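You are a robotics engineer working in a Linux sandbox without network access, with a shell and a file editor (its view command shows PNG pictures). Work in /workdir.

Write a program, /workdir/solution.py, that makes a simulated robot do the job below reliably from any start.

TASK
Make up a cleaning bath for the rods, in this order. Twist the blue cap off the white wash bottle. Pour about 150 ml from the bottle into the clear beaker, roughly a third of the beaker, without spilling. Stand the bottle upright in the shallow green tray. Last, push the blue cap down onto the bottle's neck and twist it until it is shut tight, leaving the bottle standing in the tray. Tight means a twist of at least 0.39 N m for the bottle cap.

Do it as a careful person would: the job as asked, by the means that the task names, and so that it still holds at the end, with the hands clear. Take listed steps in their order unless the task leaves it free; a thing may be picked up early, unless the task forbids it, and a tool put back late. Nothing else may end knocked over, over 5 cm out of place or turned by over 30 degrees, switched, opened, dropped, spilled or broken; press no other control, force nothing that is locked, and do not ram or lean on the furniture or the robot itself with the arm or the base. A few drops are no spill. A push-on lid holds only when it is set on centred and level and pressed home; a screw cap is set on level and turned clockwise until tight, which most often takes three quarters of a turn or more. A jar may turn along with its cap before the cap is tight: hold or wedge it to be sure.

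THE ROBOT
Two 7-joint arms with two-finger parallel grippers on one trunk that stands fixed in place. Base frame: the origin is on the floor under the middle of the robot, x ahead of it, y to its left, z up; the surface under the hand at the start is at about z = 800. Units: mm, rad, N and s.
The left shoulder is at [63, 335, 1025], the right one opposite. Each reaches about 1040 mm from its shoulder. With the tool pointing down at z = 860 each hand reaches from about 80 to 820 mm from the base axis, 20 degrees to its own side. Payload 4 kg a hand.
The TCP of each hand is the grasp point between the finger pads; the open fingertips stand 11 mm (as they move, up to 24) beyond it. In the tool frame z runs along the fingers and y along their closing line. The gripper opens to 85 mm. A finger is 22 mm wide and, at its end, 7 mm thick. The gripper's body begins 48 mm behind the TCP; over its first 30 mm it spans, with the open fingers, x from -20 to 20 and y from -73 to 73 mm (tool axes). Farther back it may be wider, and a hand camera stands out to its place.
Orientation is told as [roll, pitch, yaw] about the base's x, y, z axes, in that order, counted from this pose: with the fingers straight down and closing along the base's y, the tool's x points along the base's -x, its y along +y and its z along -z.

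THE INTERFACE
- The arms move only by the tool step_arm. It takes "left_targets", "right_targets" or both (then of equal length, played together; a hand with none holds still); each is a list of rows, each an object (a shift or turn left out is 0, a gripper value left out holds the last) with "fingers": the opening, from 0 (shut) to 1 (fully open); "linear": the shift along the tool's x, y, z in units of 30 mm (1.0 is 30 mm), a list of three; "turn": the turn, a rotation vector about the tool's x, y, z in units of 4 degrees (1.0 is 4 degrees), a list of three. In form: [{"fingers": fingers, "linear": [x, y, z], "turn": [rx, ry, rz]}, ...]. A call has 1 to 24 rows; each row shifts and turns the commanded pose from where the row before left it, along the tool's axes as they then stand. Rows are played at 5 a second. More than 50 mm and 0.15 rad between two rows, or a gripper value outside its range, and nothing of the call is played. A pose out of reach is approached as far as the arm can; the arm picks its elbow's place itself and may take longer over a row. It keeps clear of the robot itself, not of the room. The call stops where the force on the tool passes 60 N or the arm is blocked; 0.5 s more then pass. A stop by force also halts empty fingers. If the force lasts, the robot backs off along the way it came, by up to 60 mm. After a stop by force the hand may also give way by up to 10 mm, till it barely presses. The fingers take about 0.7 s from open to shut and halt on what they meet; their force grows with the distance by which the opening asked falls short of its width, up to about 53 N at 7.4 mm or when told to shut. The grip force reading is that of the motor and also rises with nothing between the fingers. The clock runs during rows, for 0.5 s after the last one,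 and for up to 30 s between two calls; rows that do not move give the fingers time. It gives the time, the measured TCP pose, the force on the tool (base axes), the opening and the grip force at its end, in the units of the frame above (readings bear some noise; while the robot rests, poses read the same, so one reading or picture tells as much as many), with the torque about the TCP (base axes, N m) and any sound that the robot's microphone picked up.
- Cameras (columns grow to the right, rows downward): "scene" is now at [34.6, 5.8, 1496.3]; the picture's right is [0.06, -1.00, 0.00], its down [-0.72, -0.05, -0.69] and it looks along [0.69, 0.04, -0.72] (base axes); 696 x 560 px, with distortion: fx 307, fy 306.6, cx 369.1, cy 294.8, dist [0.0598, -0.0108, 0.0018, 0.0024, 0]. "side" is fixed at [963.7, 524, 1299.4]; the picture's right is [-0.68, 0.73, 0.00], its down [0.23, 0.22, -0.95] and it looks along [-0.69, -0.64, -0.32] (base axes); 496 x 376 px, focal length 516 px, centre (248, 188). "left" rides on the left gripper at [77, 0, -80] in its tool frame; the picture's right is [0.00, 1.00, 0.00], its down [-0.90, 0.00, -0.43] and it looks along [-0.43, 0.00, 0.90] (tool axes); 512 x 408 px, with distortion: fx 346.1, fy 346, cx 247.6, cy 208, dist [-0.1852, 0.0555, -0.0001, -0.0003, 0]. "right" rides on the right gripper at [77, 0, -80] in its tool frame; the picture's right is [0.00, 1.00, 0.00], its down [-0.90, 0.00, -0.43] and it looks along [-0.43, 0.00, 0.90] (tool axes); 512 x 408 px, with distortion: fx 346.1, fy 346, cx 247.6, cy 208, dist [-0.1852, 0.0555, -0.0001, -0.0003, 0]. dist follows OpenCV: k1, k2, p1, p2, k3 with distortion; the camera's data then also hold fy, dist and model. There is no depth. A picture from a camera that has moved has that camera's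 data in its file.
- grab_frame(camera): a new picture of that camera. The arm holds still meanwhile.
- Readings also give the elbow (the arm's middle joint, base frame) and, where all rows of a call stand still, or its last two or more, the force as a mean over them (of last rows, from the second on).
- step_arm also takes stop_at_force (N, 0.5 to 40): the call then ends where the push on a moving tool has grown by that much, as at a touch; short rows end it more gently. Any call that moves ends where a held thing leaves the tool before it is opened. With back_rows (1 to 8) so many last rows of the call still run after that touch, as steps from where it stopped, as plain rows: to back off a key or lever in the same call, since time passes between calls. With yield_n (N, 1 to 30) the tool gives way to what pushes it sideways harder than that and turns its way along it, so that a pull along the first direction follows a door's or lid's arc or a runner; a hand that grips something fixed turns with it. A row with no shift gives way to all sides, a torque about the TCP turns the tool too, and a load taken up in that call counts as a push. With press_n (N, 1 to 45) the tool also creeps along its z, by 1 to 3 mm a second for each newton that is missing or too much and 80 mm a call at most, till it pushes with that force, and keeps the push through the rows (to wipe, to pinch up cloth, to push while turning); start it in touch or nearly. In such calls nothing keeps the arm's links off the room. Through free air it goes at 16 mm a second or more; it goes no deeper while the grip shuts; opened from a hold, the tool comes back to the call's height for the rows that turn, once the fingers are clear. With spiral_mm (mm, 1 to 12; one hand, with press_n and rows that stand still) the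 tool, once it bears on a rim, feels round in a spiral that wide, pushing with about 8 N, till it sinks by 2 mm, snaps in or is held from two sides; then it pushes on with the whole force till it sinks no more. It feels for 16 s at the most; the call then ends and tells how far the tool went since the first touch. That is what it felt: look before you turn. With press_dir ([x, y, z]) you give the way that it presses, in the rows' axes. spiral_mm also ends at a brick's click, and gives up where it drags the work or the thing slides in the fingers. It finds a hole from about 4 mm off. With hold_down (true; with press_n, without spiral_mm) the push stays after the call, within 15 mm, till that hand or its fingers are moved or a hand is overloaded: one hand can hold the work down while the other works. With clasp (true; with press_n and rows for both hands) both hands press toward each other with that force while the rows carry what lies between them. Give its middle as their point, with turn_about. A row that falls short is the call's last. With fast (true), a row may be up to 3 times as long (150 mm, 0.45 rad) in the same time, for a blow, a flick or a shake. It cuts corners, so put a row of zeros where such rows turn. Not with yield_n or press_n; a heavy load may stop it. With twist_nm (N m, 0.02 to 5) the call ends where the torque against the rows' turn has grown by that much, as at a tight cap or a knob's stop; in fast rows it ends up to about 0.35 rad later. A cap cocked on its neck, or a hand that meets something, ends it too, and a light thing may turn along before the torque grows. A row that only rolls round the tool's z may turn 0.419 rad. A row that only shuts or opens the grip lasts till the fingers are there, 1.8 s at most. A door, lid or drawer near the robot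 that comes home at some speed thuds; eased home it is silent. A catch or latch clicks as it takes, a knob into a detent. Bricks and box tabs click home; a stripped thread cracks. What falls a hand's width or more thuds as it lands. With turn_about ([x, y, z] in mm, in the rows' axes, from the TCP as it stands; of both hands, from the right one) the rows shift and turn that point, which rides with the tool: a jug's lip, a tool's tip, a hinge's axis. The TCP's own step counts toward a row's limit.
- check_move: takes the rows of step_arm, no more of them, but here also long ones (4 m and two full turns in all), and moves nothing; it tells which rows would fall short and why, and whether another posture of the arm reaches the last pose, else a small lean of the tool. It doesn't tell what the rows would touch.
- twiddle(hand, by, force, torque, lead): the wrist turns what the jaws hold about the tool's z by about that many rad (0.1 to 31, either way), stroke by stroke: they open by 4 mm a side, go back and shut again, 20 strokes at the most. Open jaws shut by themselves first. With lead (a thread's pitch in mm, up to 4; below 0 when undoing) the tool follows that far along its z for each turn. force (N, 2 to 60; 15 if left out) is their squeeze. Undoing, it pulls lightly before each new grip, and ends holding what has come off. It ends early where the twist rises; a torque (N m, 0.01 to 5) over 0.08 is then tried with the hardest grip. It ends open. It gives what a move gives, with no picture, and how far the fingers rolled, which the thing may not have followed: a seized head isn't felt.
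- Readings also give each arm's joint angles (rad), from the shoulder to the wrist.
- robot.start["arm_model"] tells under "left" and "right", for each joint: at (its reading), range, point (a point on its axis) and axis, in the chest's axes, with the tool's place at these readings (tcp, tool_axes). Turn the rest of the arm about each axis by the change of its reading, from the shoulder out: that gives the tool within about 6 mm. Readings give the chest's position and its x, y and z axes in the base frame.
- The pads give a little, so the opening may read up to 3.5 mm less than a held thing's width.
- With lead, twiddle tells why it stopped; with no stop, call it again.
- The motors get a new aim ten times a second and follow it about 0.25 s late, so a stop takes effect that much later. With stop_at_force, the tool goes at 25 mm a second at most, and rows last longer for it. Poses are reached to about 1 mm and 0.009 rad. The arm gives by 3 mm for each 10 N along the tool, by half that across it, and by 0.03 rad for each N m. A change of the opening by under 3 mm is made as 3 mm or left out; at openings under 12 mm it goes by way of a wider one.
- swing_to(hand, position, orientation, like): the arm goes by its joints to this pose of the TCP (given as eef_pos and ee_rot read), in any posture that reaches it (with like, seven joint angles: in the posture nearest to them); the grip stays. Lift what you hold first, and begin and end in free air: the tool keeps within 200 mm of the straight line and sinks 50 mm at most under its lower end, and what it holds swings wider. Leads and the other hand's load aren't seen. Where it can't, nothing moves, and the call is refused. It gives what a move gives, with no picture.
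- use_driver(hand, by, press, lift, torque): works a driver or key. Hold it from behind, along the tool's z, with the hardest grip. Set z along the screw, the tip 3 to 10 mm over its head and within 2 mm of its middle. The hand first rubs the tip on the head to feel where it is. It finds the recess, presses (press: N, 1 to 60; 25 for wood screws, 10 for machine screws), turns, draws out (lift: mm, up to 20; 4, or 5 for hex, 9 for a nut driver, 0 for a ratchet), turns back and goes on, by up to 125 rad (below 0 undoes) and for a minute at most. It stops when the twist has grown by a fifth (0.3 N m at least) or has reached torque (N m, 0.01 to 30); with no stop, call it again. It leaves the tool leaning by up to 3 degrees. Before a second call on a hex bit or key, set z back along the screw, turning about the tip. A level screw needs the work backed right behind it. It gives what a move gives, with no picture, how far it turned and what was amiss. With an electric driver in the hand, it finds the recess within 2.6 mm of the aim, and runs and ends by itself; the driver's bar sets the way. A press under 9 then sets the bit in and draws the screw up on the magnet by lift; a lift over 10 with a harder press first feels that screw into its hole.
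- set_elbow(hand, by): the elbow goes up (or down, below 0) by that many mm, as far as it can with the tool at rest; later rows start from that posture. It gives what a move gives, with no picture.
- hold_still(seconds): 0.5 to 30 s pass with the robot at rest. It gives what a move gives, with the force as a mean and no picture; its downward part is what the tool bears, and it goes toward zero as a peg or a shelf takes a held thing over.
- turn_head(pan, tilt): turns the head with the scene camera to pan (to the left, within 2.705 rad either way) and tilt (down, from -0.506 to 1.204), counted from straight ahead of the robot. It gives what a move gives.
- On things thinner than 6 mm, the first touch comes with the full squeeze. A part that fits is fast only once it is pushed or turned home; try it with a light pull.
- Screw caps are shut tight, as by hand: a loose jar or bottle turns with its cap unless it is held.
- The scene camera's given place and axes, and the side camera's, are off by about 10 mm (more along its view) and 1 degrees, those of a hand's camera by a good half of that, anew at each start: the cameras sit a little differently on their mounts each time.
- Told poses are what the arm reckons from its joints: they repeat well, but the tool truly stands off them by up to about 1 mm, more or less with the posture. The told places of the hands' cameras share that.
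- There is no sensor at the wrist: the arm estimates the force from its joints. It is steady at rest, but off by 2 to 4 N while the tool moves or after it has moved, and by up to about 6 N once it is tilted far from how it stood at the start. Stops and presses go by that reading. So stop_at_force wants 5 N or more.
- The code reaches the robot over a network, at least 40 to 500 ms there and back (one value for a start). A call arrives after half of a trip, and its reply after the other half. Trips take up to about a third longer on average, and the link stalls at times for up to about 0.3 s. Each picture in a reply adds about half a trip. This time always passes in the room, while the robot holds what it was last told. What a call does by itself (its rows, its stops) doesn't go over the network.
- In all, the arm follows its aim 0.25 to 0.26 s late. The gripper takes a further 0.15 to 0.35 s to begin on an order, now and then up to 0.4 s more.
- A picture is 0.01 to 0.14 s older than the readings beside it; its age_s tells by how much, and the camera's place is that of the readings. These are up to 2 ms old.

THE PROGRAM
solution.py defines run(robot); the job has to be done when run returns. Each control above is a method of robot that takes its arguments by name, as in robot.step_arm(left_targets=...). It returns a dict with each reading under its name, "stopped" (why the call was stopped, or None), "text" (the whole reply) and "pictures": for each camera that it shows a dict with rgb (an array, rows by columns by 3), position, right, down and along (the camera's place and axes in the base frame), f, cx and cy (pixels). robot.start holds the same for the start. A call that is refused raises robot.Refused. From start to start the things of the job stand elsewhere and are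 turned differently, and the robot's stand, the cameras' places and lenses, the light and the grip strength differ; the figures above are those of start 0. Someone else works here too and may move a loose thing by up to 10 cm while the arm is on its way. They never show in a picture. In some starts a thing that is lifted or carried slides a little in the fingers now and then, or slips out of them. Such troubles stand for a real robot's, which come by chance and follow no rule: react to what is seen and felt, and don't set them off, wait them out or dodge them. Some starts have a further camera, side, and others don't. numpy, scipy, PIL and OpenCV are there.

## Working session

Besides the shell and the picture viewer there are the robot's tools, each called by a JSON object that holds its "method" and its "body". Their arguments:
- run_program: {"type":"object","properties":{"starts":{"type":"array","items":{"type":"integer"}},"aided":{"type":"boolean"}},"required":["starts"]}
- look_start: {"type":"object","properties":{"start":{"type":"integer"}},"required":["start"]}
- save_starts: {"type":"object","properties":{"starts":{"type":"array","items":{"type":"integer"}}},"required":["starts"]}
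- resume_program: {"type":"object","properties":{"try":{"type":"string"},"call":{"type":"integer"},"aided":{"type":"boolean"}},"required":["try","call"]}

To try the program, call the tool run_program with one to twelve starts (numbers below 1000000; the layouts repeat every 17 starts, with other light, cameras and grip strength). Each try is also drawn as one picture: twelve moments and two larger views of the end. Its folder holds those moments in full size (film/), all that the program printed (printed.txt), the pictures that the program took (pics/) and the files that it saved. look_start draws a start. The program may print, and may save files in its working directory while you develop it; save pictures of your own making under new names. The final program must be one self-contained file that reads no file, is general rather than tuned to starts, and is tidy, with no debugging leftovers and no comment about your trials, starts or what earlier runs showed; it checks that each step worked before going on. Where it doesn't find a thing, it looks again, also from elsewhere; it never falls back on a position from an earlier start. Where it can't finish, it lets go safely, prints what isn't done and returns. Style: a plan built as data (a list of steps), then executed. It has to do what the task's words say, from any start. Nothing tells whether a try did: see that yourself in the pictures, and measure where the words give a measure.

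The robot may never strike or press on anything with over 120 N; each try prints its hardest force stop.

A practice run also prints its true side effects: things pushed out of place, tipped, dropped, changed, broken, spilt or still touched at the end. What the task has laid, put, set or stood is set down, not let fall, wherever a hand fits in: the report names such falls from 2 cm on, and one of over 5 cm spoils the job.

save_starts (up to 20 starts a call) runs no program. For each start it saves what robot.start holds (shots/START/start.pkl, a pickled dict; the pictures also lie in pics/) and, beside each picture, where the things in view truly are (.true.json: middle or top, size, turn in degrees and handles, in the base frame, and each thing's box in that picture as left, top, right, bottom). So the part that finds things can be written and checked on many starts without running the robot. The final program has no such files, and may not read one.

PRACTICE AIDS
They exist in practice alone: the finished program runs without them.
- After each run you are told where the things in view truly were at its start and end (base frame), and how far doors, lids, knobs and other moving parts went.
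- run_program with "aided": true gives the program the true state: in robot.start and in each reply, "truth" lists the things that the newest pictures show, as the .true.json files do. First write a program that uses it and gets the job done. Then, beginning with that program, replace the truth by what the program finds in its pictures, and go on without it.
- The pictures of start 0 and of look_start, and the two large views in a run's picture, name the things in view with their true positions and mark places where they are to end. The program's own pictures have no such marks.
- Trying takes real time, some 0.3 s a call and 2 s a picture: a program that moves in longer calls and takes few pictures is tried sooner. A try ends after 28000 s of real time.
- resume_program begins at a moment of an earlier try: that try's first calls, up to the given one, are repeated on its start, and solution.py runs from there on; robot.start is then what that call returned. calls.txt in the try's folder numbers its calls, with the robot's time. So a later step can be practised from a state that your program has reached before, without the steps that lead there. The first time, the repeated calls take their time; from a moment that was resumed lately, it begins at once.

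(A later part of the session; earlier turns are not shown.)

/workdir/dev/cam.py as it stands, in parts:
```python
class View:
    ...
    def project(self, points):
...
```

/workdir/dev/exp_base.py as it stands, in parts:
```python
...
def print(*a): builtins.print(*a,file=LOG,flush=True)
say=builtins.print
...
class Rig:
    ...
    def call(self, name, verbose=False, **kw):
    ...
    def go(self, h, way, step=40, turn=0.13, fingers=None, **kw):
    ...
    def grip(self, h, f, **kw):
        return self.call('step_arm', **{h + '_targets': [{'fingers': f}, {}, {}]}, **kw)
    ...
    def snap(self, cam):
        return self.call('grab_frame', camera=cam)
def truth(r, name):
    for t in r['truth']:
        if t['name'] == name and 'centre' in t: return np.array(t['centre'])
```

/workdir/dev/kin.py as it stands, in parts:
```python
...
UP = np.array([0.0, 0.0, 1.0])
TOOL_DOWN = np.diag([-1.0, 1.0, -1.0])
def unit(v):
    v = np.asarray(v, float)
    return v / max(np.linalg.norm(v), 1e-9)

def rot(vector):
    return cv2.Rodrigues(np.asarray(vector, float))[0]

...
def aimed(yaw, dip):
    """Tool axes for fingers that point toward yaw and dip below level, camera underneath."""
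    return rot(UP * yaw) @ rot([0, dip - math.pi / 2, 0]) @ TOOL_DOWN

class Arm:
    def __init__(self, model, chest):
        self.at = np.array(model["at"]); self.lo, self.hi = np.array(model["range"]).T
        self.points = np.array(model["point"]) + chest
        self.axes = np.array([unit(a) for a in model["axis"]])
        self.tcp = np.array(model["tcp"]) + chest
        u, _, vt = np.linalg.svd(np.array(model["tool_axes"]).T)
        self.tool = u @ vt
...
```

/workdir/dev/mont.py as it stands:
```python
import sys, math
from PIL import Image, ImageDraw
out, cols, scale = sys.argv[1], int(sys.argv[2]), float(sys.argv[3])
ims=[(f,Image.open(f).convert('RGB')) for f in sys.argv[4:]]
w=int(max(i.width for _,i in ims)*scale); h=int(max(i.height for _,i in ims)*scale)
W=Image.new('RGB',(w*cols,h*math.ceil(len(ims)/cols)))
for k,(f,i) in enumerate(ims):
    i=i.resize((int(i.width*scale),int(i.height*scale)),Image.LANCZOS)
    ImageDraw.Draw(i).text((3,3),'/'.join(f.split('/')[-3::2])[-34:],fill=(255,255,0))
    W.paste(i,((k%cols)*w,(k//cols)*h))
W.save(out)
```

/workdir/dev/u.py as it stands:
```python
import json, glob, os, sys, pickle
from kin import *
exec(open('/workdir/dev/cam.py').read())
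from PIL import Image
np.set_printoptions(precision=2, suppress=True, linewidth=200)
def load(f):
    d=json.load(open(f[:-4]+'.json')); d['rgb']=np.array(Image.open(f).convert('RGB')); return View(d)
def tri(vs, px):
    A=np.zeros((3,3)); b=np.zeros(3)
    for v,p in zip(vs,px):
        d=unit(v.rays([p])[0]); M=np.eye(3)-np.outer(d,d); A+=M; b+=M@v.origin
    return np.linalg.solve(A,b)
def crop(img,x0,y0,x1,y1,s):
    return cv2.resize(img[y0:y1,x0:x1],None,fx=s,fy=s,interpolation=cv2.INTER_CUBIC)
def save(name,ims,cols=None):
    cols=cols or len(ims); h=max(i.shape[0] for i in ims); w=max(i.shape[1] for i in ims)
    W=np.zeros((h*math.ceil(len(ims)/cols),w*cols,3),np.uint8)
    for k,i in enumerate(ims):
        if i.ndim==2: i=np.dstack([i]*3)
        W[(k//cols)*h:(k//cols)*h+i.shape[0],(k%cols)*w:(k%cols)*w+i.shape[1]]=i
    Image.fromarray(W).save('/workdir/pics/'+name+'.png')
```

View /workdir/pics/a.png

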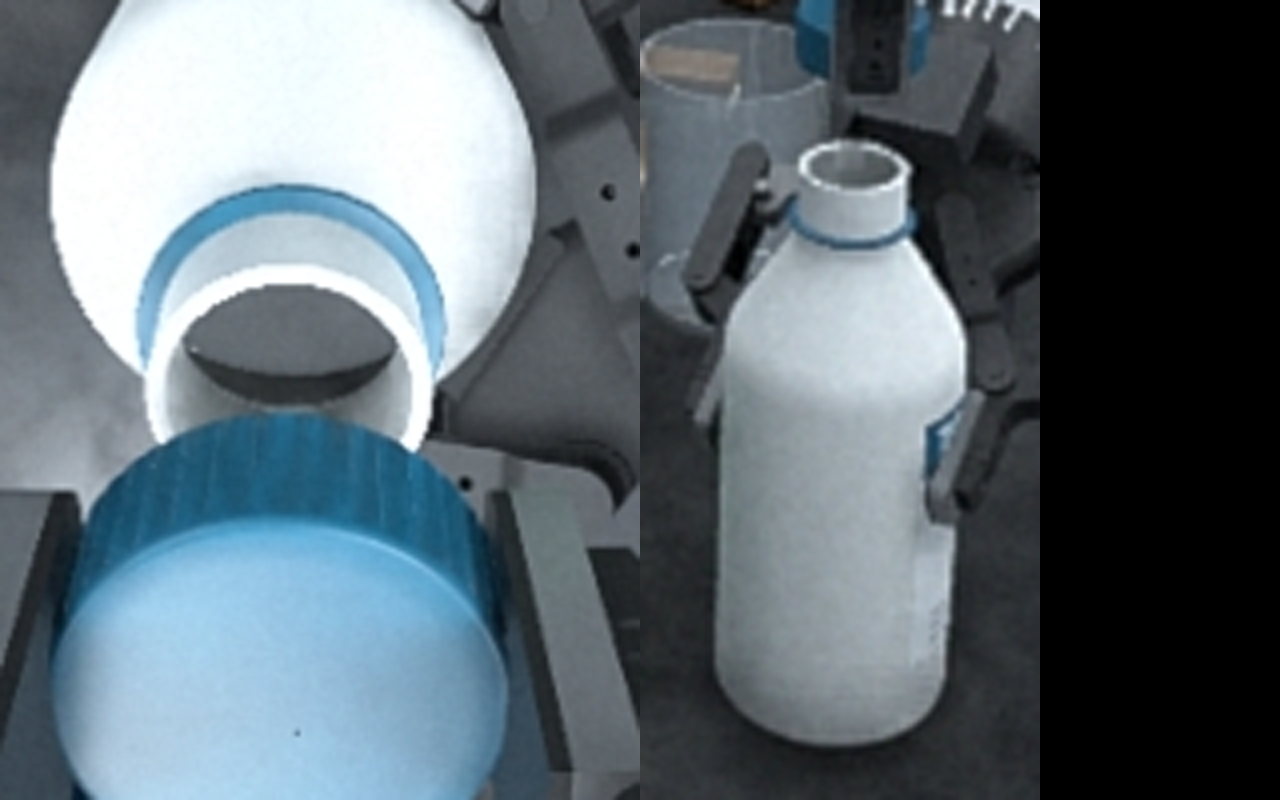

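```bash
cd /workdir/dev; cat > e6.py <<'E'
def run(robot):
    g = Rig(robot); S = robot.start
    p0,R0=g.pose('left'); 
    mouth=np.array([561.,-59,988]); m=R0.T@(mouth-p0); a0=R0.T@UP
    K=np.array([425.,145,910])
    prof=np.array([(0,16),(16,19),(20,18),(52,37),(188,37)],float)
    s=np.linspace(0,188,95); r=np.interp(s,*prof.T)
    def pose(theta):
        c2=1-a0[2]**2
        phi=math.acos((math.cos(theta)-a0[2]**2)/c2)
        R=R0@rot([0,0,phi]); a=R@a0
        h=unit([a[0],a[1],0]); d=unit(-UP+a[2]*a)
        back=s*math.sin(theta)-(r-16)*math.cos(theta); down=s*math.cos(theta)+(r-16)*math.sin(theta)
        k=10
        lift=max(12,down[back<39-k+8].max()+10)
        lip=K-k*h+UP*lift
        return lip-16*d-R@m,R
    pr,Rr=g.pose('right')
    g.go('right',[(pr+UP*50,Rr),(np.array([400,-200,1100.]),TOOL_DOWN)])
    yaw=math.radians(75); u=np.array([math.cos(yaw),math.sin(yaw),0])
    RV=aimed(yaw,math.radians(42))
    cam=K-UP*60-230*u+UP*125
    g.go('right',[(np.array([380,-120,1100.]),RV)],turn=0.1)
    r_=g.go('left',[(p0+UP*35,R0),(np.array([560,145,930.]),R0)],15); assert not r_['stopped']
    g.go('right',[(cam-RV@np.array([77,0,-80.]),RV)])
    g.snap('right'); g.snap('scene')
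    g.go('left',[(np.array([560,145,940.]),R0@rot([0,0,0.5])),pose(math.radians(45)),pose(math.radians(50))],15,0.08)
    for th in [55,60,63,66,68,70,72,74,76,78,80,82,84]:
        g.go('left',[pose(math.radians(th))],10,0.03)
        r_=g.call('hold_still',seconds=1.5)
        q=g.snap('right')
        say(th,r_['time_s'],r_['left_mean force'],r_['left_torque'],[{k:v for k,v in t.items() if k not in('size','name','yaw','foot_top_z')} for t in q['truth'] if t['name'] in('cleaning beaker','tool wash bottle')])
    g.snap('scene'); g.snap('side'); g.snap('left')
    g.go('left',[pose(math.radians(t)) for t in (75,65,55,45)]+[(np.array([560,145,940.]),R0@rot([0,0,0.5])),(np.array([560,145,930.]),R0)],20,0.1)
    g.snap('right'); g.snap('scene')
E
cat kin.py exp_base.py e6.py > ../solution.py
```

```text
(no output)
```

{"method": "resume_program", "body": {"try": "runs/006_start85", "call": 21, "aided": true}}

```text
start 85: the program ran to its end; ended at 176 s after 52 calls; force stops 0; side effects: wash bottle is still touched; wash bottle/cap is still touched; picture: runs/007_start85/film.png
truly, at the start (base frame, mm): tool wash bottle middle [663.0, 4.0, 894.0], turned 134.0 degrees; cleaning beaker middle [425.0, 145.0, 855.0], turned -22.0 degrees; green rod tray top [423.0, -112.0, 804.0], turned -90.0 degrees; carbide rod blank middle [419.0, -376.0, 894.0], turned -180.0 degrees; carbide rod blank middle [335.0, -376.0, 894.0], turned -180.0 degrees; bottle cap middle [663.0, 4.0, 983.0], turned 134.0 degrees; green rod tray middle [423.0, -112.0, 808.0], turned -90.0 degrees; oil felt tin middle [316.0, 180.0, 808.0], turned -180.0 degrees; carbide rod blank middle [335.0, -418.0, 894.0], turned -110.0 degrees; felt oiling block middle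 [326.0, 300.0, 812.0], turned -165.0 degrees; aluminium rod pallet middle [382.0, -418.0, 833.0], turned -180.0 degrees; carbide rod blank middle [335.0, -460.0, 894.0], turned -40.0 degrees; bench brush middle [517.0, 397.0, 822.0], turned -160.0 degrees; steel setting block middle [682.0, -232.0, 811.0], turned -180.0 degrees; ruby tipped master pin middle [275.0, -450.0, 852.0], turned -180.0 degrees; master pin stand middle [275.0, -450.0, 820.0], turned -180.0 degrees
truly, at the end (base frame, mm): tool wash bottle middle [561.0, 147.0, 930.0], turned 134.0 degrees; cleaning beaker middle [425.0, 145.0, 855.0], turned -22.0 degrees; green rod tray top [423.0, -112.0, 804.0], turned -90.0 degrees; bottle cap middle [396.0, 38.0, 971.0], turned -160.0 degrees; green rod tray middle [423.0, -112.0, 808.0], turned -90.0 degrees; oil felt tin middle [316.0, 180.0, 808.0], turned -180.0 degrees; bench brush middle [517.0, 397.0, 822.0], turned -160.0 degrees; wiping cloth middle [708.0, 342.0, 801.0], its own corners [[784.0, 437.0, 802.0], [619.0, 418.0, 801.0], [634.0, 252.0, 801.0], [800.0, 270.0, 801.0]], 100% lying open; station power selector middle [838.0, 150.0, 895.0], turned to 60.0 degrees (shut 0.0, open 60.0); felt oiling block middle [326.0, 300.0, 812.0], turned -165.0 degrees; demag button middle [889.0, 161.0, 882.0], slid to -0.0 (shut 0.0, open 4.0); reset button middle [890.0, 105.0, 882.0], slid to -0.0 (shut 0.0, open 4.0); stop button middle [943.0, 111.0, 882.0], slid to -0.0 (shut 0.0, open 4.0); marker pen middle [550.0, 540.0, 809.0], turned -168.0 degrees; steel setting block middle [682.0, -232.0, 811.0], turned -180.0 degrees; rubber stamp middle [300.0, 450.0, 839.0], turned -100.0 degrees
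truly, parts that move: station power selector turns from 0 (shut) to 60 (open) degrees: 60 at the start, 60 to 60 on the way, 60 at the end; reset button slides from 0 (shut) to 4 (open) mm: -0 at the start, -0 to -0 on the way, -0 at the end; demag button slides from 0 (shut) to 4 (open) mm: -0 at the start, -0 to -0 on the way, -0 at the end; stop button slides from 0 (shut) to 4 (open) mm: -0 at the start, -0 to -0 on the way, -0 at the end; station emergency stop slides from 0 (shut) to 6 (open) mm: 0 at the start, 0 to 0 on the way, 0 at the end; demagnetiser lid turns from 0 (shut) to 105 (open) degrees: -0 at the start, -0 to -0 on the way, -0 at the end
55 112.0 [2.73, 0.14, -1.03] [0.33, 0.45, -0.29] [{'centre': [517.0, 116.0, 930.0], 'tilt': 55}, {'centre': [425.0, 145.0, 855.0], 'tilt': 0}]
60 116.9 [2.47, 1.37, -2.45] [0.1, 0.43, -0.26] [{'centre': [519.0, 112.0, 933.0], 'tilt': 60}, {'centre': [425.0, 145.0, 855.0], 'tilt': 0}]
63 121.5 [2.24, 1.84, -1.3] [0.38, 0.39, -0.1] [{'centre': [520.0, 109.0, 934.0], 'tilt': 63}, {'centre': [425.0, 145.0, 855.0], 'tilt': 0}]
66 126.2 [1.99, 0.9, -2.47] [0.23, 0.44, -0.18] [{'centre': [520.0, 106.0, 934.0], 'tilt': 66}, {'centre': [425.0, 145.0, 855.0], 'tilt': 0}]
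68 130.6 [1.53, 0.89, -1.41] [0.34, 0.42, -0.02] [{'centre': [521.0, 105.0, 933.0], 'tilt': 68}, {'centre': [425.0, 145.0, 855.0], 'tilt': 0}]
70 135.2 [2.88, 0.21, -1.44] [0.57, 0.52, -0.22] [{'centre': [520.0, 103.0, 934.0], 'tilt': 70}, {'centre': [425.0, 145.0, 855.0], 'tilt': 0}]
72 139.7 [1.78, 1.19, -2.74] [0.22, 0.36, -0.25] [{'centre': [520.0, 101.0, 936.0], 'tilt': 72}, {'centre': [425.0, 145.0, 855.0], 'tilt': 0}]
74 144.2 [2.53, 2.27, -1.52] [0.28, 0.59, -0.27] [{'centre': [520.0, 99.0, 936.0], 'tilt': 74}, {'centre': [425.0, 145.0, 855.0], 'tilt': 0}]
76 148.6 [3.44, 2.07, -1.61] [0.47, 0.4, -0.41] [{'centre': [519.0, 98.0, 937.0], 'tilt': 76}, {'centre': [425.0, 145.0, 855.0], 'tilt': 0}]
78 153.1 [1.2, 0.43, -3.21] [0.15, 0.41, -0.09] [{'centre': [518.0, 95.0, 939.0], 'tilt': 78}, {'centre': [425.0, 145.0, 855.0], 'tilt': 0}]
80 157.5 [1.28, 2.29, -2.36] [0.14, 0.48, -0.21] [{'centre': [518.0, 94.0, 941.0], 'tilt': 80}, {'centre': [425.0, 145.0, 855.0], 'tilt': 0}]
82 162.0 [1.66, 0.97, -0.94] [0.42, 0.43, -0.16] [{'centre': [517.0, 92.0, 941.0], 'tilt': 82}, {'centre': [425.0, 145.0, 855.0], 'tilt': 0}]
84 166.4 [3.1, 1.54, -0.62] [0.4, 0.53, -0.41] [{'centre': [516.0, 90.0, 943.0], 'tilt': 84}, {'centre': [425.0, 145.0, 855.0], 'tilt': 0}]
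```

```bash
cd /workdir/runs/007_start85; ls pics/*.png | tr '\n' ' '; python3 /workdir/dev/mont.py /workdir/pics/a.png 4 0.8 $(ls pics/*right.png | tail -n 14 | tail -n 12)
```

```text
pics/035_right.png pics/036_scene.png pics/041_right.png pics/045_right.png pics/048_right.png pics/052_right.png pics/056_right.png pics/059_right.png pics/063_right.png pics/066_right.png pics/070_right.png pics/073_right.png pics/077_right.png pics/080_right.png pics/084_right.png pics/085_scene.png pics/086_side.png pics/087_left.png pics/089_right.png pics/090_scene.png 
```

View /workdir/pics/a.png

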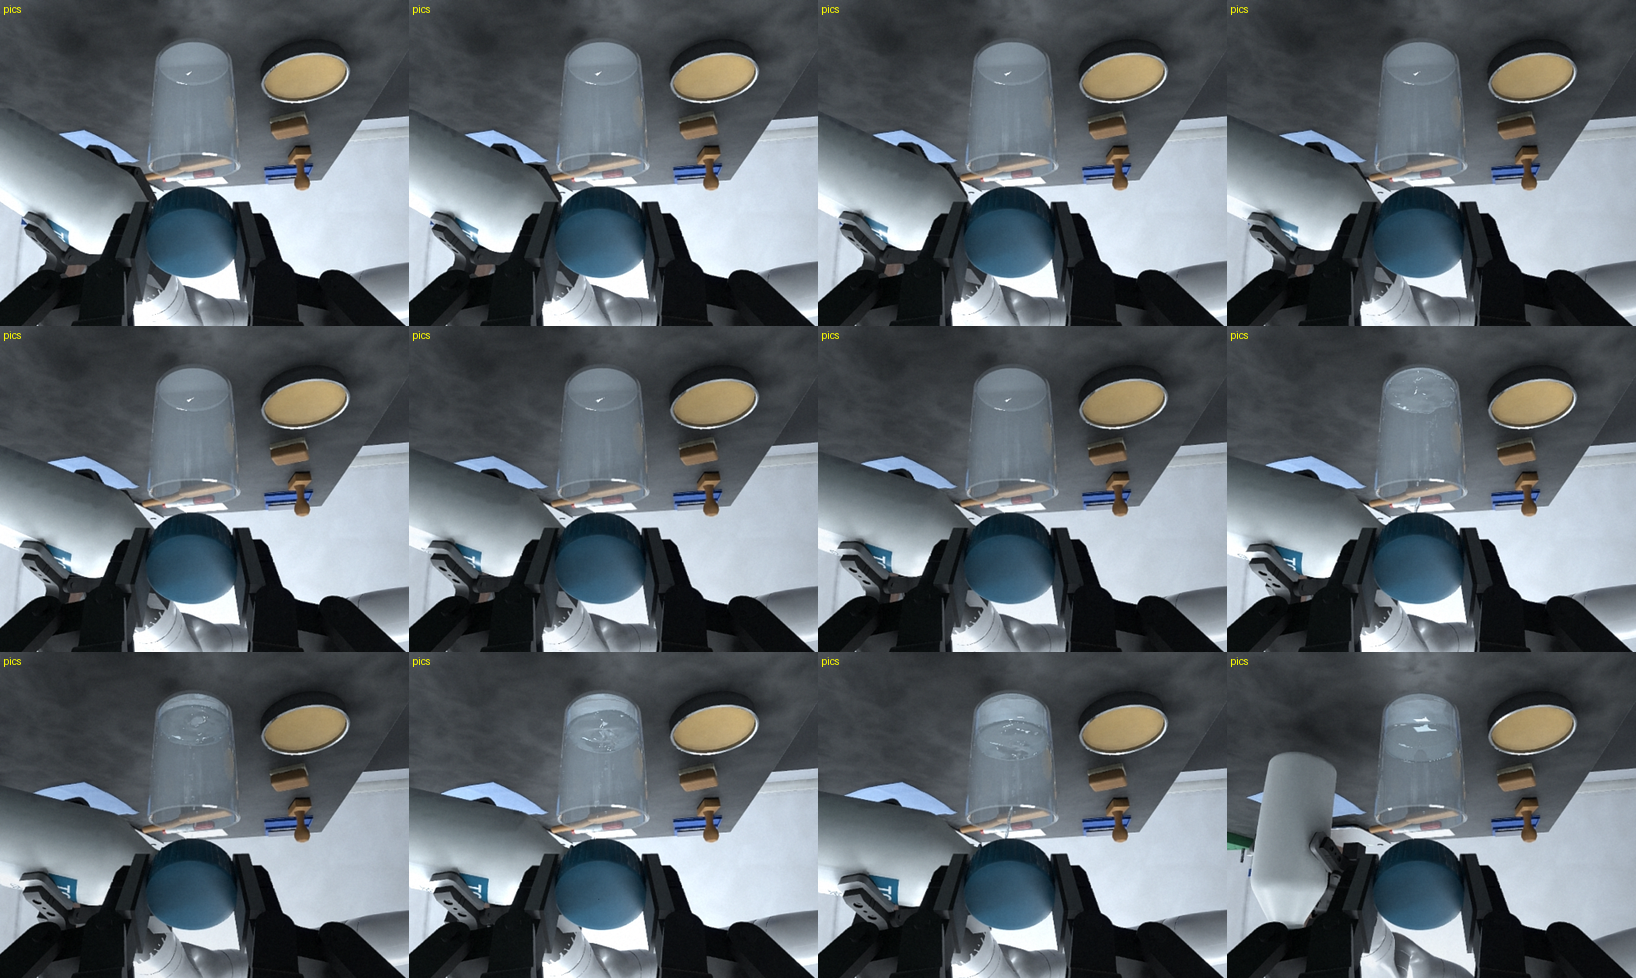

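```bash
cd /workdir/dev; cat > t3.py <<'E'
from u import *
D='../runs/007_start85/pics/'
ims=[]
for n in ['070','073','077','080','084','089']:
    v=load(D+n+'_right.png'); ims.append(crop(v.rgb,175,35,310,240,2.4)[::-1,::-1])
for n in ['036_scene','085_scene','090_scene','086_side']:
    v=load(D+n+'.png'); c=v.project([425,145,855]).astype(int); ims.append(crop(v.rgb,c[0]-27,c[1]-41,c[0]+27,c[1]+41,6) if 'scene' in n else crop(v.rgb,c[0]-40,c[1]-70,c[0]+41,c[1]+53,4))
save('a',ims,5)
E
python3 t3.py
```

```text
(no output)
```

View /workdir/pics/a.png

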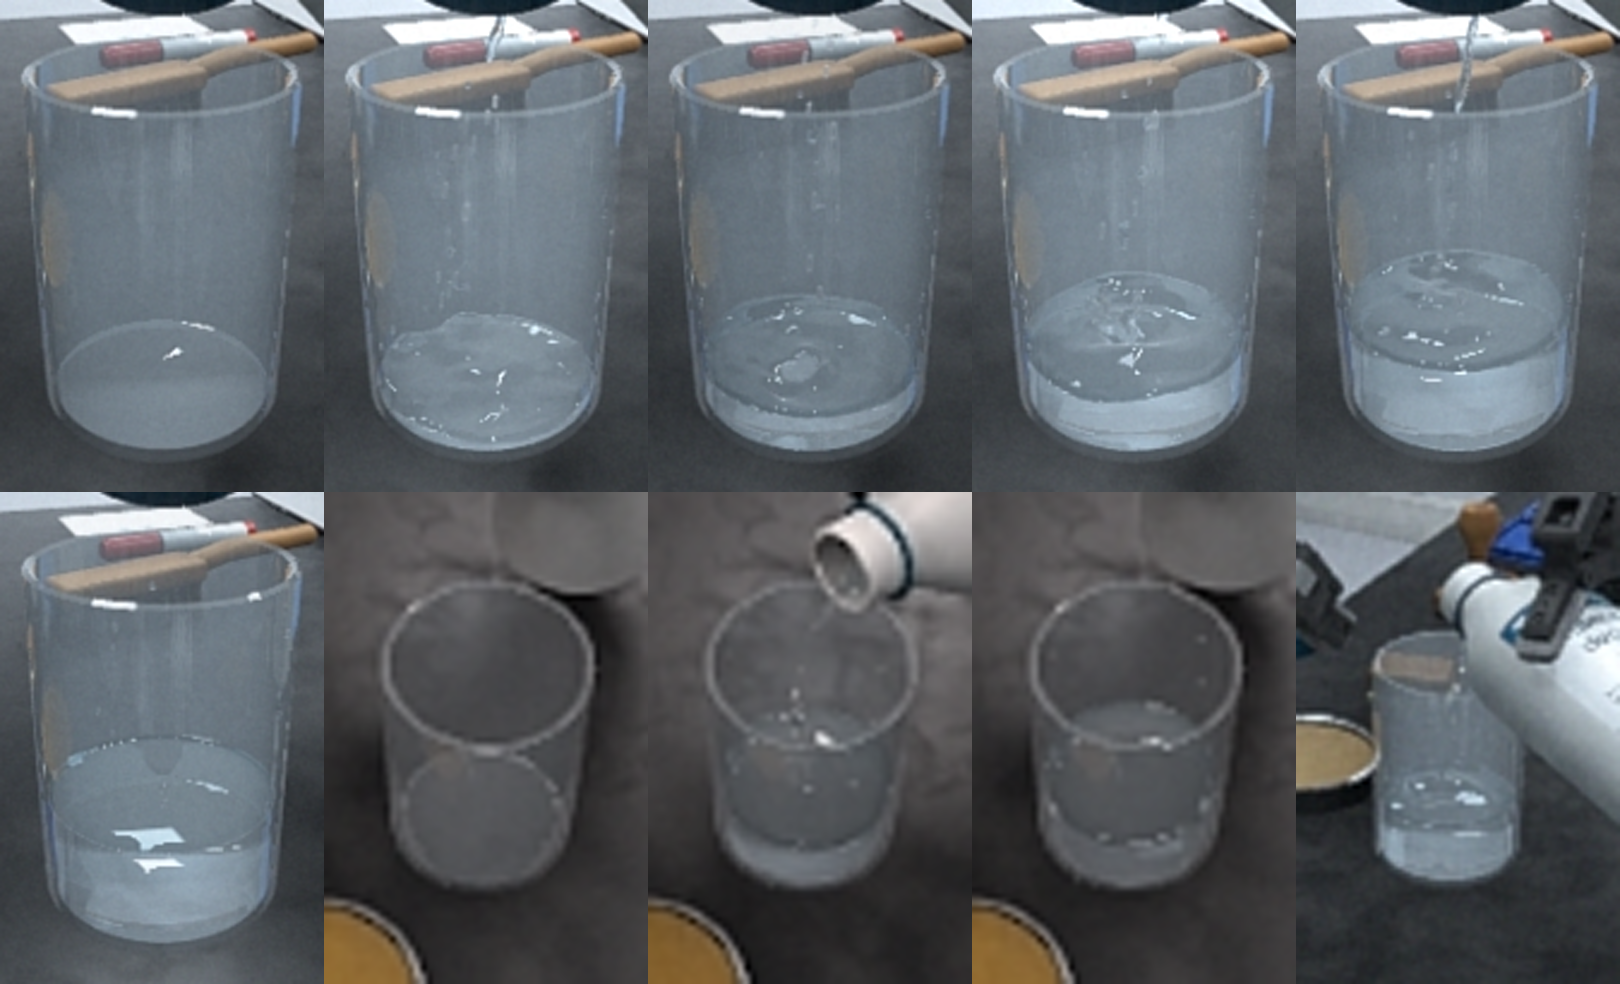

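```bash
cd /workdir/dev; cat > e7.py <<'E'
def run(robot):
    g = Rig(robot); S = robot.start
    p0,R0=g.pose('left'); R0=aimed(math.radians(-90),math.radians(30)); u=np.array([0,-1.,0])
    pr,Rr=g.pose('right')
    g.go('right',[(np.array([380,-120,1100.]),Rr),(np.array([400,-200,1130.]),TOOL_DOWN)],turn=0.1)
    T=np.array([423,-114,895.])
    g.go('left',[(np.array([560,-60,945.]),R0),(T+50*UP,R0),(T+16*UP,R0)],15)
    r=g.go('left',[(T-5*UP,R0)],5,stop_at_force=6); say('down',r['stopped'],r['left_eef_pos'],r['left_contact_force'])
    g.grip('left',1)
    r=g.snap('right'); say([t for t in r['truth'] if 'bottle' in t['name']]); C=truth(r,'tool wash bottle')
    g.go('left',[(C+UP+2*u,R0)],5); g.grip('left',0)
    RC=rot(UP*math.radians(90))@TOOL_DOWN
    for RR in (TOOL_DOWN,):
        g.go('right',[(C+UP*(89+12+90),RR)]); r=g.snap('right')
    C=truth(r,'tool wash bottle'); cap=truth(r,'bottle cap'); p,_=g.pose('right'); say('cap in hand',cap-p,C)
    say(g.last['right_joint angles'], g.last.get("right joints allow a turn about the tool's z of"))
    g.go('right',[(C+UP*(89+12+90),rot(UP*-0.6)@TOOL_DOWN)]);
    say(g.last['right_joint angles'], g.last.get("right joints allow a turn about the tool's z of"))
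    RR=rot(UP*-0.6)@TOOL_DOWN
    r=g.snap('right'); cap=truth(r,'bottle cap'); p,_=g.pose('right'); off=cap-p
    G=C+UP*89-off
    g.go('right',[(G+UP*22,RR)],15)
    r=g.go('right',[(G-UP*2,RR)],3,stop_at_force=6); say('touch',r['stopped'],np.array(r['right_eef_pos'])-G,r['right_contact_force'])
    g.snap('right')
    r=g.call('step_arm',right_targets=[{}]*8,press_n=12); say('press',r['stopped'],np.array(r['right_eef_pos'])-G,r['right_contact_force'],r['text'][-200:])
    for k in range(4):
        r=g.call('step_arm',right_targets=[{'turn':[0,0,3]}]*5,press_n=12,twist_nm=0.6); q=g.snap('right')
        say('turn',r['stopped'],np.array(r['right_eef_pos'])-G,r['right_ee_rot'],r['right_contact_force'],r['right_torque'],[(t['centre'],t['yaw'],t['tilt']) for t in q['truth'] if 'cap' in t['name']])
    r=g.call('twiddle',hand='right',by=8.0,force=30,torque=0.6,lead=3.0); q=g.snap('right')
    say('twiddle',r['stopped'],r['time_s'],r['fingers rolled'],r['strokes'],np.array(r['right_eef_pos'])-G,r['right_ee_rot'],r['right_opening'],r['right_torque'],[(t['centre'],t['yaw'],t['tilt']) for t in q['truth'] if 'bottle' in t['name']],r['text'][-150:])
    g.grip('right',0)
    for k in range(12):
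        r=g.call('step_arm',right_targets=[{'turn':[0,0,-0.25]}]); say('undo',r['right_ee_rot'][2],r['right_torque'][2],r['left_torque'][2],r['left_ee_rot'][2])
E
cat kin.py exp_base.py e7.py > ../solution.py
```

```text
(no output)
```

{"method": "resume_program", "body": {"try": "runs/007_start85", "call": 71, "aided": true}}

```text
start 85: the program ran to its end; ended at 261 s after 39 calls; force stops 0; side effects: wash bottle is still touched; wash bottle/cap is still touched; picture: runs/008_start85/film.png
truly, at the start (base frame, mm): tool wash bottle middle [663.0, 4.0, 894.0], turned 134.0 degrees; cleaning beaker middle [425.0, 145.0, 855.0], turned -22.0 degrees; green rod tray top [423.0, -112.0, 804.0], turned -90.0 degrees; carbide rod blank middle [419.0, -376.0, 894.0], turned -180.0 degrees; carbide rod blank middle [335.0, -376.0, 894.0], turned -180.0 degrees; bottle cap middle [663.0, 4.0, 983.0], turned 134.0 degrees; green rod tray middle [423.0, -112.0, 808.0], turned -90.0 degrees; oil felt tin middle [316.0, 180.0, 808.0], turned -180.0 degrees; carbide rod blank middle [335.0, -418.0, 894.0], turned -110.0 degrees; felt oiling block middle [326.0, 300.0, 812.0], turned -165.0 degrees; aluminium rod pallet middle [382.0, -418.0, 833.0], turned -180.0 degrees; carbide rod blank middle [335.0, -460.0, 894.0], turned -40.0 degrees; bench brush middle [517.0, 397.0, 822.0], turned -160.0 degrees; steel setting block middle [682.0, -232.0, 811.0], turned -180.0 degrees; ruby tipped master pin middle [275.0, -450.0, 852.0], turned -180.0 degrees; master pin stand middle [275.0, -450.0, 820.0], turned -180.0 degrees
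truly, at the end (base frame, mm): tool wash bottle middle [422.0, -115.0, 903.0], turned 135.0 degrees; cleaning beaker middle [425.0, 145.0, 855.0], turned -22.0 degrees; green rod tray top [423.0, -112.0, 804.0], turned -90.0 degrees; bottle cap middle [422.0, -115.0, 993.0], turned -156.0 degrees; green rod tray middle [423.0, -112.0, 808.0], turned -90.0 degrees; carbide rod blank middle [419.0, -376.0, 894.0], turned -180.0 degrees; carbide rod blank middle [335.0, -376.0, 894.0], turned -180.0 degrees; steel setting block middle [682.0, -232.0, 811.0], turned -180.0 degrees; aluminium rod pallet middle [382.0, -418.0, 833.0], turned -180.0 degrees; carbide rod blank middle [335.0, -418.0, 894.0], turned -110.0 degrees; oil felt tin middle [316.0, 180.0, 808.0], turned -180.0 degrees; carbide rod blank middle [335.0, -460.0, 894.0], turned -40.0 degrees; ruby tipped master pin middle [275.0, -450.0, 852.0], turned -180.0 degrees; master pin stand middle [275.0, -450.0, 820.0], turned -180.0 degrees; felt oiling block middle [326.0, 300.0, 812.0], turned -165.0 degrees
truly, parts that move: station power selector turns from 0 (shut) to 60 (open) degrees: 60 at the start, 60 to 60 on the way, 60 at the end; reset button slides from 0 (shut) to 4 (open) mm: -0 at the start, -0 to -0 on the way, -0 at the end; demagnetiser lid turns from 0 (shut) to 105 (open) degrees: -0 at the start, -0 to -0 on the way, -0 at the end; demag button slides from 0 (shut) to 4 (open) mm: -0 at the start, -0 to -0 on the way, -0 at the end; stop button slides from 0 (shut) to 4 (open) mm: -0 at the start, -0 to -0 on the way, -0 at the end
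down stopped in row 4 (left hand): the force on the tool changed by as much as was asked; the commanded pose now lies on the row's line, as far along as the tool got [422.9, -114.0, 905.0] [2.8, 0.5, -1.1]
[{'name': 'tool wash bottle', 'centre': [423.0, -114.0, 903.0], 'size': [74.0, 74.0, 188.0], 'yaw': 134.0, 'tilt': 0, 'foot_top_z': [809.0, 997.0]}, {'name': 'bottle cap', 'centre': [400.0, -200.0, 1118.0], 'size': [38.0, 38.0, 16.0], 'yaw': 136.0, 'tilt': 0, 'foot_top_z': [1110.0, 1126.0]}]
cap in hand [ -0.6   0.1 -11.3] [ 423. -115.  903.]
[-0.236, 0.609, -1.429, 1.374, 0.609, 1.655, 2.033] [5.585, -1.396]
[-0.206, 0.515, -1.255, 1.374, 0.492, 1.592, 1.545] [5.061, -1.92]
touch stopped in row 8 (right hand): the force on the tool changed by as much as was asked; the commanded pose now lies on the row's line, as far along as the tool got [-0.6  0.6  3.2] [-1.6, -0.5, 1.7]
press None [-0.5  0.7  3.1] [-3.2, 0.2, 11.1] ght joints allow a turn about the tool's z of: [5.061, -2.094]
chest position: [-0.2, 0.1, 1024.9]
chest axes: [[1.0, 0.0, 0.0001], [0.0, 1.0, 0.0], [-0.0001, 0.0, 1.0]]
head pan, tilt: [0.332, 1.028]
turn None [-0.6  0.6  2.4] [0.0, 0.0, -1.646] [-3.1, -1.1, 12.5] [0.09, 0.4, 0.17] [([422.0, -115.0, 995.0], 41.0, 0)]
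turn None [-0.2  0.2  1.9] [-0.002, 0.002, -2.691] [-2.9, 0.1, 12.3] [0.0, 0.38, 0.09] [([423.0, -115.0, 994.0], -19.0, 0)]
turn None [-0.2  0.8  1.2] [0.0, 0.004, 2.542] [-3.3, -1.0, 11.9] [0.19, 0.46, 0.01] [([423.0, -115.0, 993.0], -80.0, 0)]
turn None [0.1 0.5 0.4] [-0.001, -0.002, 1.498] [-3.8, -1.0, 10.5] [0.11, 0.17, 0.04] [([423.0, -115.0, 993.0], -139.0, 0)]
twiddle the twist at the wrist rose to the torque asked for 243.5 0.192 2 [-0.3  0.6  0.5] [0.005, -0.002, -2.07] 54.8 [0.09, -0.09, 0.08] [([422.0, -115.0, 903.0], 134.0, 0), ([422.0, -115.0, 993.0], -165.0, 0)] 0, 0.0], [0.0, 0.0, 1.0]]
head pan, tilt: [0.332, 1.028]
fingers rolled: 0.192
strokes: 2
stopped: the twist at the wrist rose to the torque asked for
undo -2.06 -0.2 0.13 -1.559
undo -2.051 -0.39 0.52 -1.553
undo -2.04 -0.69 0.55 -1.548
undo -2.026 -0.66 0.57 -1.546
undo -2.007 -0.7 0.61 -1.546
undo -1.99 -0.59 0.27 -1.55
undo -1.97 -0.71 0.39 -1.546
undo -1.953 -0.63 0.56 -1.547
undo -1.936 -0.59 0.55 -1.548
undo -1.918 -0.53 0.53 -1.546
undo -1.897 -0.51 0.49 -1.55
undo -1.88 -0.46 0.52 -1.548
```

```bash
cd /workdir/dev
cat > p0_head.py <<'E'
"""Makes up the cleaning bath: cap off, 150 ml into the beaker, bottle into the tray, cap on tight.

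One hand holds the bottle from the side and pours by rolling its wrist. The other hand works the
cap from above and, with the cap in its fingers, watches the level rise in the beaker.
Lengths are in mm and angles in rad, in the base frame unless a name says otherwise.
"""
import math

import cv2
import numpy as np
from scipy import ndimage
from scipy.optimize import least_squares
from scipy.spatial.transform import Rotation

DEG = math.pi / 180
UP = np.array([0.0, 0.0, 1.0])
TOOL_DOWN = np.diag([-1.0, 1.0, -1.0])
SIDE = {"left": 1, "right": -1}
OTHER = {"left": "right", "right": "left"}
BENCH = 800.0

# The things of the job.
BOTTLE_R, BOTTLE_H = 37.0, 188.0
BOTTLE_PROFILE = np.array([(0, 16.5), (14, 16.5), (16, 19), (20, 18.5), (52, 37), (188, 37)])
MOUTH_R, NECK_R, COLLAR_DROP = 14.0, 16.5, 16.0
CAP_R, CAP_H, CAP_TOP, THREAD_PITCH = 19.0, 16.0, 191.0, 4.0
BEAKER_R, BEAKER_H = 39.0, 110.0
TRAY_SIZE, TRAY_H, TRAY_FLOOR = (135.0, 112.0), 16.0, 9.0

# The hand camera's place and line of sight in the tool frame.
EYE = np.array([77.0, 0.0, -80.0])
GAZE = np.array([-0.43, 0.0, 0.903])


E
cat > p1_geom.py <<'E'
# ---------------------------------------------------------------- geometry

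def unit(v):
    v = np.asarray(v, float)
    return v / np.maximum(np.linalg.norm(v, axis=-1, keepdims=True), 1e-9)


def rot(vector):
    return Rotation.from_rotvec(np.asarray(vector, float)).as_matrix()


def rotvec(R):
    return Rotation.from_matrix(R).as_rotvec()


def heading(yaw):
    return np.array([math.cos(yaw), math.sin(yaw), 0.0])


def gap(a, b):
    """Distance in the plane of the bench."""
    return math.hypot(a[0] - b[0], a[1] - b[1])


def aimed(yaw, dip=math.pi / 2):
    """Tool axes with the fingers toward yaw and dip below level, the camera behind or beneath."""
    return rot(UP * yaw) @ rot([0, dip - math.pi / 2, 0]) @ TOOL_DOWN


def swivel(a, b):
    """The least rotation that takes direction a to direction b."""
    a, b = unit(a), unit(b)
    return rot(unit(np.cross(a, b)) * math.acos(np.clip(a @ b, -1, 1)))


def looking(eye, target, yaw):
    """The tool pose that has its camera at eye, looking at target."""
    R = swivel(aimed(yaw) @ GAZE, np.subtract(target, eye)) @ aimed(yaw)
    return eye - R @ EYE, R


def between(a, b, count):
    """count poses on the straight way from pose a to pose b, b included."""
    share = np.arange(1, count + 1)[:, None] / count
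    return list(zip(a[0] + share * (b[0] - a[0]), a[1] @ rot(share * rotvec(a[1].T @ b[1]))))


class Arm:
    """Kinematics of one arm, for many postures at a time."""

    def __init__(self, model, chest):
        self.at = np.array(model["at"])
        self.low, self.high = np.array(model["range"]).T
        self.points = np.array(model["point"]) + chest
        self.axes = unit(model["axis"])
        self.skews = np.cross(np.eye(3), self.axes[:, None])
        self.tcp = np.array(model["tcp"]) + chest
        self.tool = Rotation.from_matrix(np.array(model["tool_axes"]).T).as_matrix()
        self.shoulder = self.points[1]

    def forward(self, q):
        """The TCPs, tool axes, joint places and joint axes of postures q."""
        R, shift = np.tile(np.eye(3), (len(q), 1, 1)), np.zeros((len(q), 3))
        points, axes = np.empty((2, len(q), 7, 3))
        for i, K in enumerate(self.skews):
            points[:, i], axes[:, i] = R @ self.points[i] + shift, R @ self.axes[i]
            angle = (q[:, i] - self.at[i])[:, None, None]
            R = R @ (np.eye(3) + np.sin(angle) * K + (1 - np.cos(angle)) * (K @ K))
            shift = points[:, i] - R @ self.points[i]
        return R @ self.tcp + shift, R @ self.tool, points, axes

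    def inverse(self, p, R, q, rounds):
        """Postures near q that reach the poses (p, R), and by how much each falls short."""
        for left in range(rounds, -1, -1):
            tcp, tool, points, axes = self.forward(q)
            error = np.c_[(p - tcp) / 300, rotvec(R @ tool.transpose(0, 2, 1))]
            if left == 0:
                return q, 300 * np.linalg.norm(error, axis=1)
            Jt = np.concatenate([np.cross(axes, tcp[:, None] - points) / 300, axes], 2)
            damped = Jt.transpose(0, 2, 1) @ Jt + 1e-3 * np.eye(6)
            step = (Jt @ np.linalg.solve(damped, error[..., None]))[..., 0]
            step /= np.maximum(1, 2 * np.abs(step).max(1, keepdims=True))
            q = np.clip(q + step, self.low, self.high)


E
cat > t4.py <<'E'
import pickle
exec(open('p0_head.py').read()+open('p1_geom.py').read())
np.set_printoptions(precision=2, suppress=True, linewidth=200)
SURVEY = [((330, 190, 1230), (620, 70), 10), ((400, 170, 1230), (400, 30), 85), ((600, 300, 1200), (520, 130), 170), ((480, 330, 1230), (600, 330), 110)]
for s in (0,7,10):
  d=pickle.load(open(f'../shots/{s}/start.pkl','rb'))
  for h in SIDE:
    A=Arm(d['arm_model'][h], np.array(d['chest position'])); k=SIDE[h]
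    q=np.array([d[h+'_joint angles']]); p,R,_,_=A.forward(q); cur=(p[0],R[0])
    for eye,t,yaw in SURVEY:
        pose=looking(np.array(eye)*[1,k,1.],np.array([t[0],t[1]*k,800.]),k*yaw*DEG)
        for pp,RR in between(cur,pose,12): q,e=A.inverse(pp[None],RR[None],q,4)
        cur=pose; P=A.forward(q)[2][0]
        print(s,h,pose[0],q[0],e,'wrist',P[5],'elbow',P[3])
E
python3 t4.py
```

```text
0 left [ 416.83  172.04 1163.17] [ 0.32  0.02  0.1   1.51 -0.25  1.42  2.9 ] [0.] wrist [ 376.27  257.14 1457.96] elbow [  71.13  331.85 1445.38]
0 left [ 403.29  170.64 1119.01] [ 0.12  0.14  0.31  1.75 -0.77  1.52  2.02] [0.] wrist [ 415.69  383.24 1343.6 ] elbow [ 121.83  328.3  1440.94]
0 left [ 546.42  263.3  1109.94] [ 0.25  0.25  0.51  1.51 -0.61  1.29  0.36] [0.] wrist [ 466.28  385.37 1382.83] elbow [ 165.09  309.58 1431.67]
0 left [ 498.63  363.66 1125.84] [-0.06  0.13  0.46  1.63 -0.65  1.32  2.  ] [0.] wrist [ 386.75  491.27 1384.66] elbow [ 117.29  339.57 1441.5 ]
0 right [ 416.83 -172.04 1163.17] [-0.66  0.08 -0.96  1.48 -0.16  1.4   2.83] [0.] wrist [ 376.14 -257.07 1457.96] elbow [  77.38 -354.   1444.54]
0 right [ 403.29 -170.64 1119.01] [-0.76  0.21 -0.74  1.72 -0.63  1.38  1.86] [0.] wrist [ 415.72 -383.22 1343.62] elbow [ 115.7  -393.43 1436.99]
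0 right [ 546.42 -263.3  1109.94] [-0.46  0.27 -0.43  1.48 -0.33  1.18  0.14] [0.] wrist [ 466.22 -385.51 1382.75] elbow [ 155.55 -384.47 1430.87]
0 right [ 498.63 -363.66 1125.84] [-0.93  0.17 -0.56  1.61 -0.48  1.23  1.85] [0.] wrist [ 386.78 -491.25 1384.68] elbow [  94.96 -388.22 1440.02]
7 left [ 416.83  172.04 1163.17] [ 0.36  0.02  0.14  1.51 -0.25  1.42  2.9 ] [0.] wrist [ 376.24  257.07 1457.98] elbow [  70.92  331.52 1445.5 ]
7 left [ 403.29  170.64 1119.01] [ 0.16  0.14  0.36  1.75 -0.78  1.52  2.02] [0.] wrist [ 415.72  383.23 1343.61] elbow [ 122.23  325.84 1441.01]
7 left [ 546.42  263.3  1109.94] [ 0.28  0.25  0.56  1.51 -0.62  1.3   0.37] [0.] wrist [ 466.23  385.4  1382.8 ] elbow [ 165.96  305.43 1431.38]
7 left [ 498.63  363.66 1125.84] [-0.02  0.13  0.51  1.64 -0.66  1.32  2.01] [0.] wrist [ 386.78  491.26 1384.68] elbow [ 118.41  337.43 1441.52]
7 right [ 416.83 -172.04 1163.17] [ 1.88 -0.15  1.48  1.54 -0.06  1.39  2.73] [0.] wrist [ 376.19 -257.09 1457.96] elbow [  88.21 -382.22 1441.67]
7 right [ 403.29 -170.64 1119.01] [ 2.03 -0.24  2.02  1.77 -0.55  1.35  1.81] [0.] wrist [ 415.71 -383.2  1343.64] elbow [ 115.92 -410.   1434.51]
7 right [ 546.42 -263.3  1109.94] [ 2.42 -0.28  2.44  1.51 -0.26  1.17  0.11] [0.] wrist [ 466.31 -385.41 1382.82] elbow [ 155.57 -391.36 1430.43]
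7 right [ 498.63 -363.66 1125.84] [ 1.85 -0.17  2.22  1.65 -0.44  1.22  1.85] [0.] wrist [ 386.77 -491.22 1384.69] elbow [  94.   -390.91 1440.18]
10 left [ 416.83  172.04 1163.17] [ 0.36  0.02  0.14  1.51 -0.25  1.42  2.9 ] [0.] wrist [ 376.14  257.15 1457.94] elbow [  70.95  331.56 1445.52]
10 left [ 403.29  170.64 1119.01] [ 0.16  0.14  0.36  1.75 -0.78  1.52  2.02] [0.] wrist [ 415.58  383.21 1343.64] elbow [ 122.24  325.8  1441.01]
10 left [ 546.42  263.3  1109.94] [ 0.29  0.25  0.56  1.51 -0.62  1.3   0.37] [0.] wrist [ 466.18  385.34 1382.81] elbow [ 166.07  305.28 1431.33]
10 left [ 498.63  363.66 1125.84] [-0.02  0.13  0.51  1.64 -0.66  1.32  2.01] [0.] wrist [ 386.66  491.18 1384.66] elbow [ 118.41  337.44 1441.53]
10 right [ 416.83 -172.04 1163.17] [ 2.   -0.31  1.39  1.53  0.15  1.4   2.52] [0.] wrist [ 376.27 -257.12 1457.97] elbow [ 120.13 -436.91 1427.61]
10 right [ 403.29 -170.64 1119.01] [ 1.94 -0.33  1.82  1.77 -0.46  1.29  1.71] [0.] wrist [ 415.72 -383.25 1343.59] elbow [ 118.84 -447.13 1425.03]
10 right [ 546.42 -263.3  1109.94] [ 2.37 -0.29  2.35  1.52 -0.23  1.16  0.08] [0.] wrist [ 466.28 -385.44 1382.8 ] elbow [ 155.64 -400.35 1428.93]
10 right [ 498.63 -363.66 1125.84] [ 1.74 -0.21  2.05  1.65 -0.38  1.19  1.79] [0.] wrist [ 386.75 -491.29 1384.65] elbow [  87.87 -409.27 1437.52]
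```

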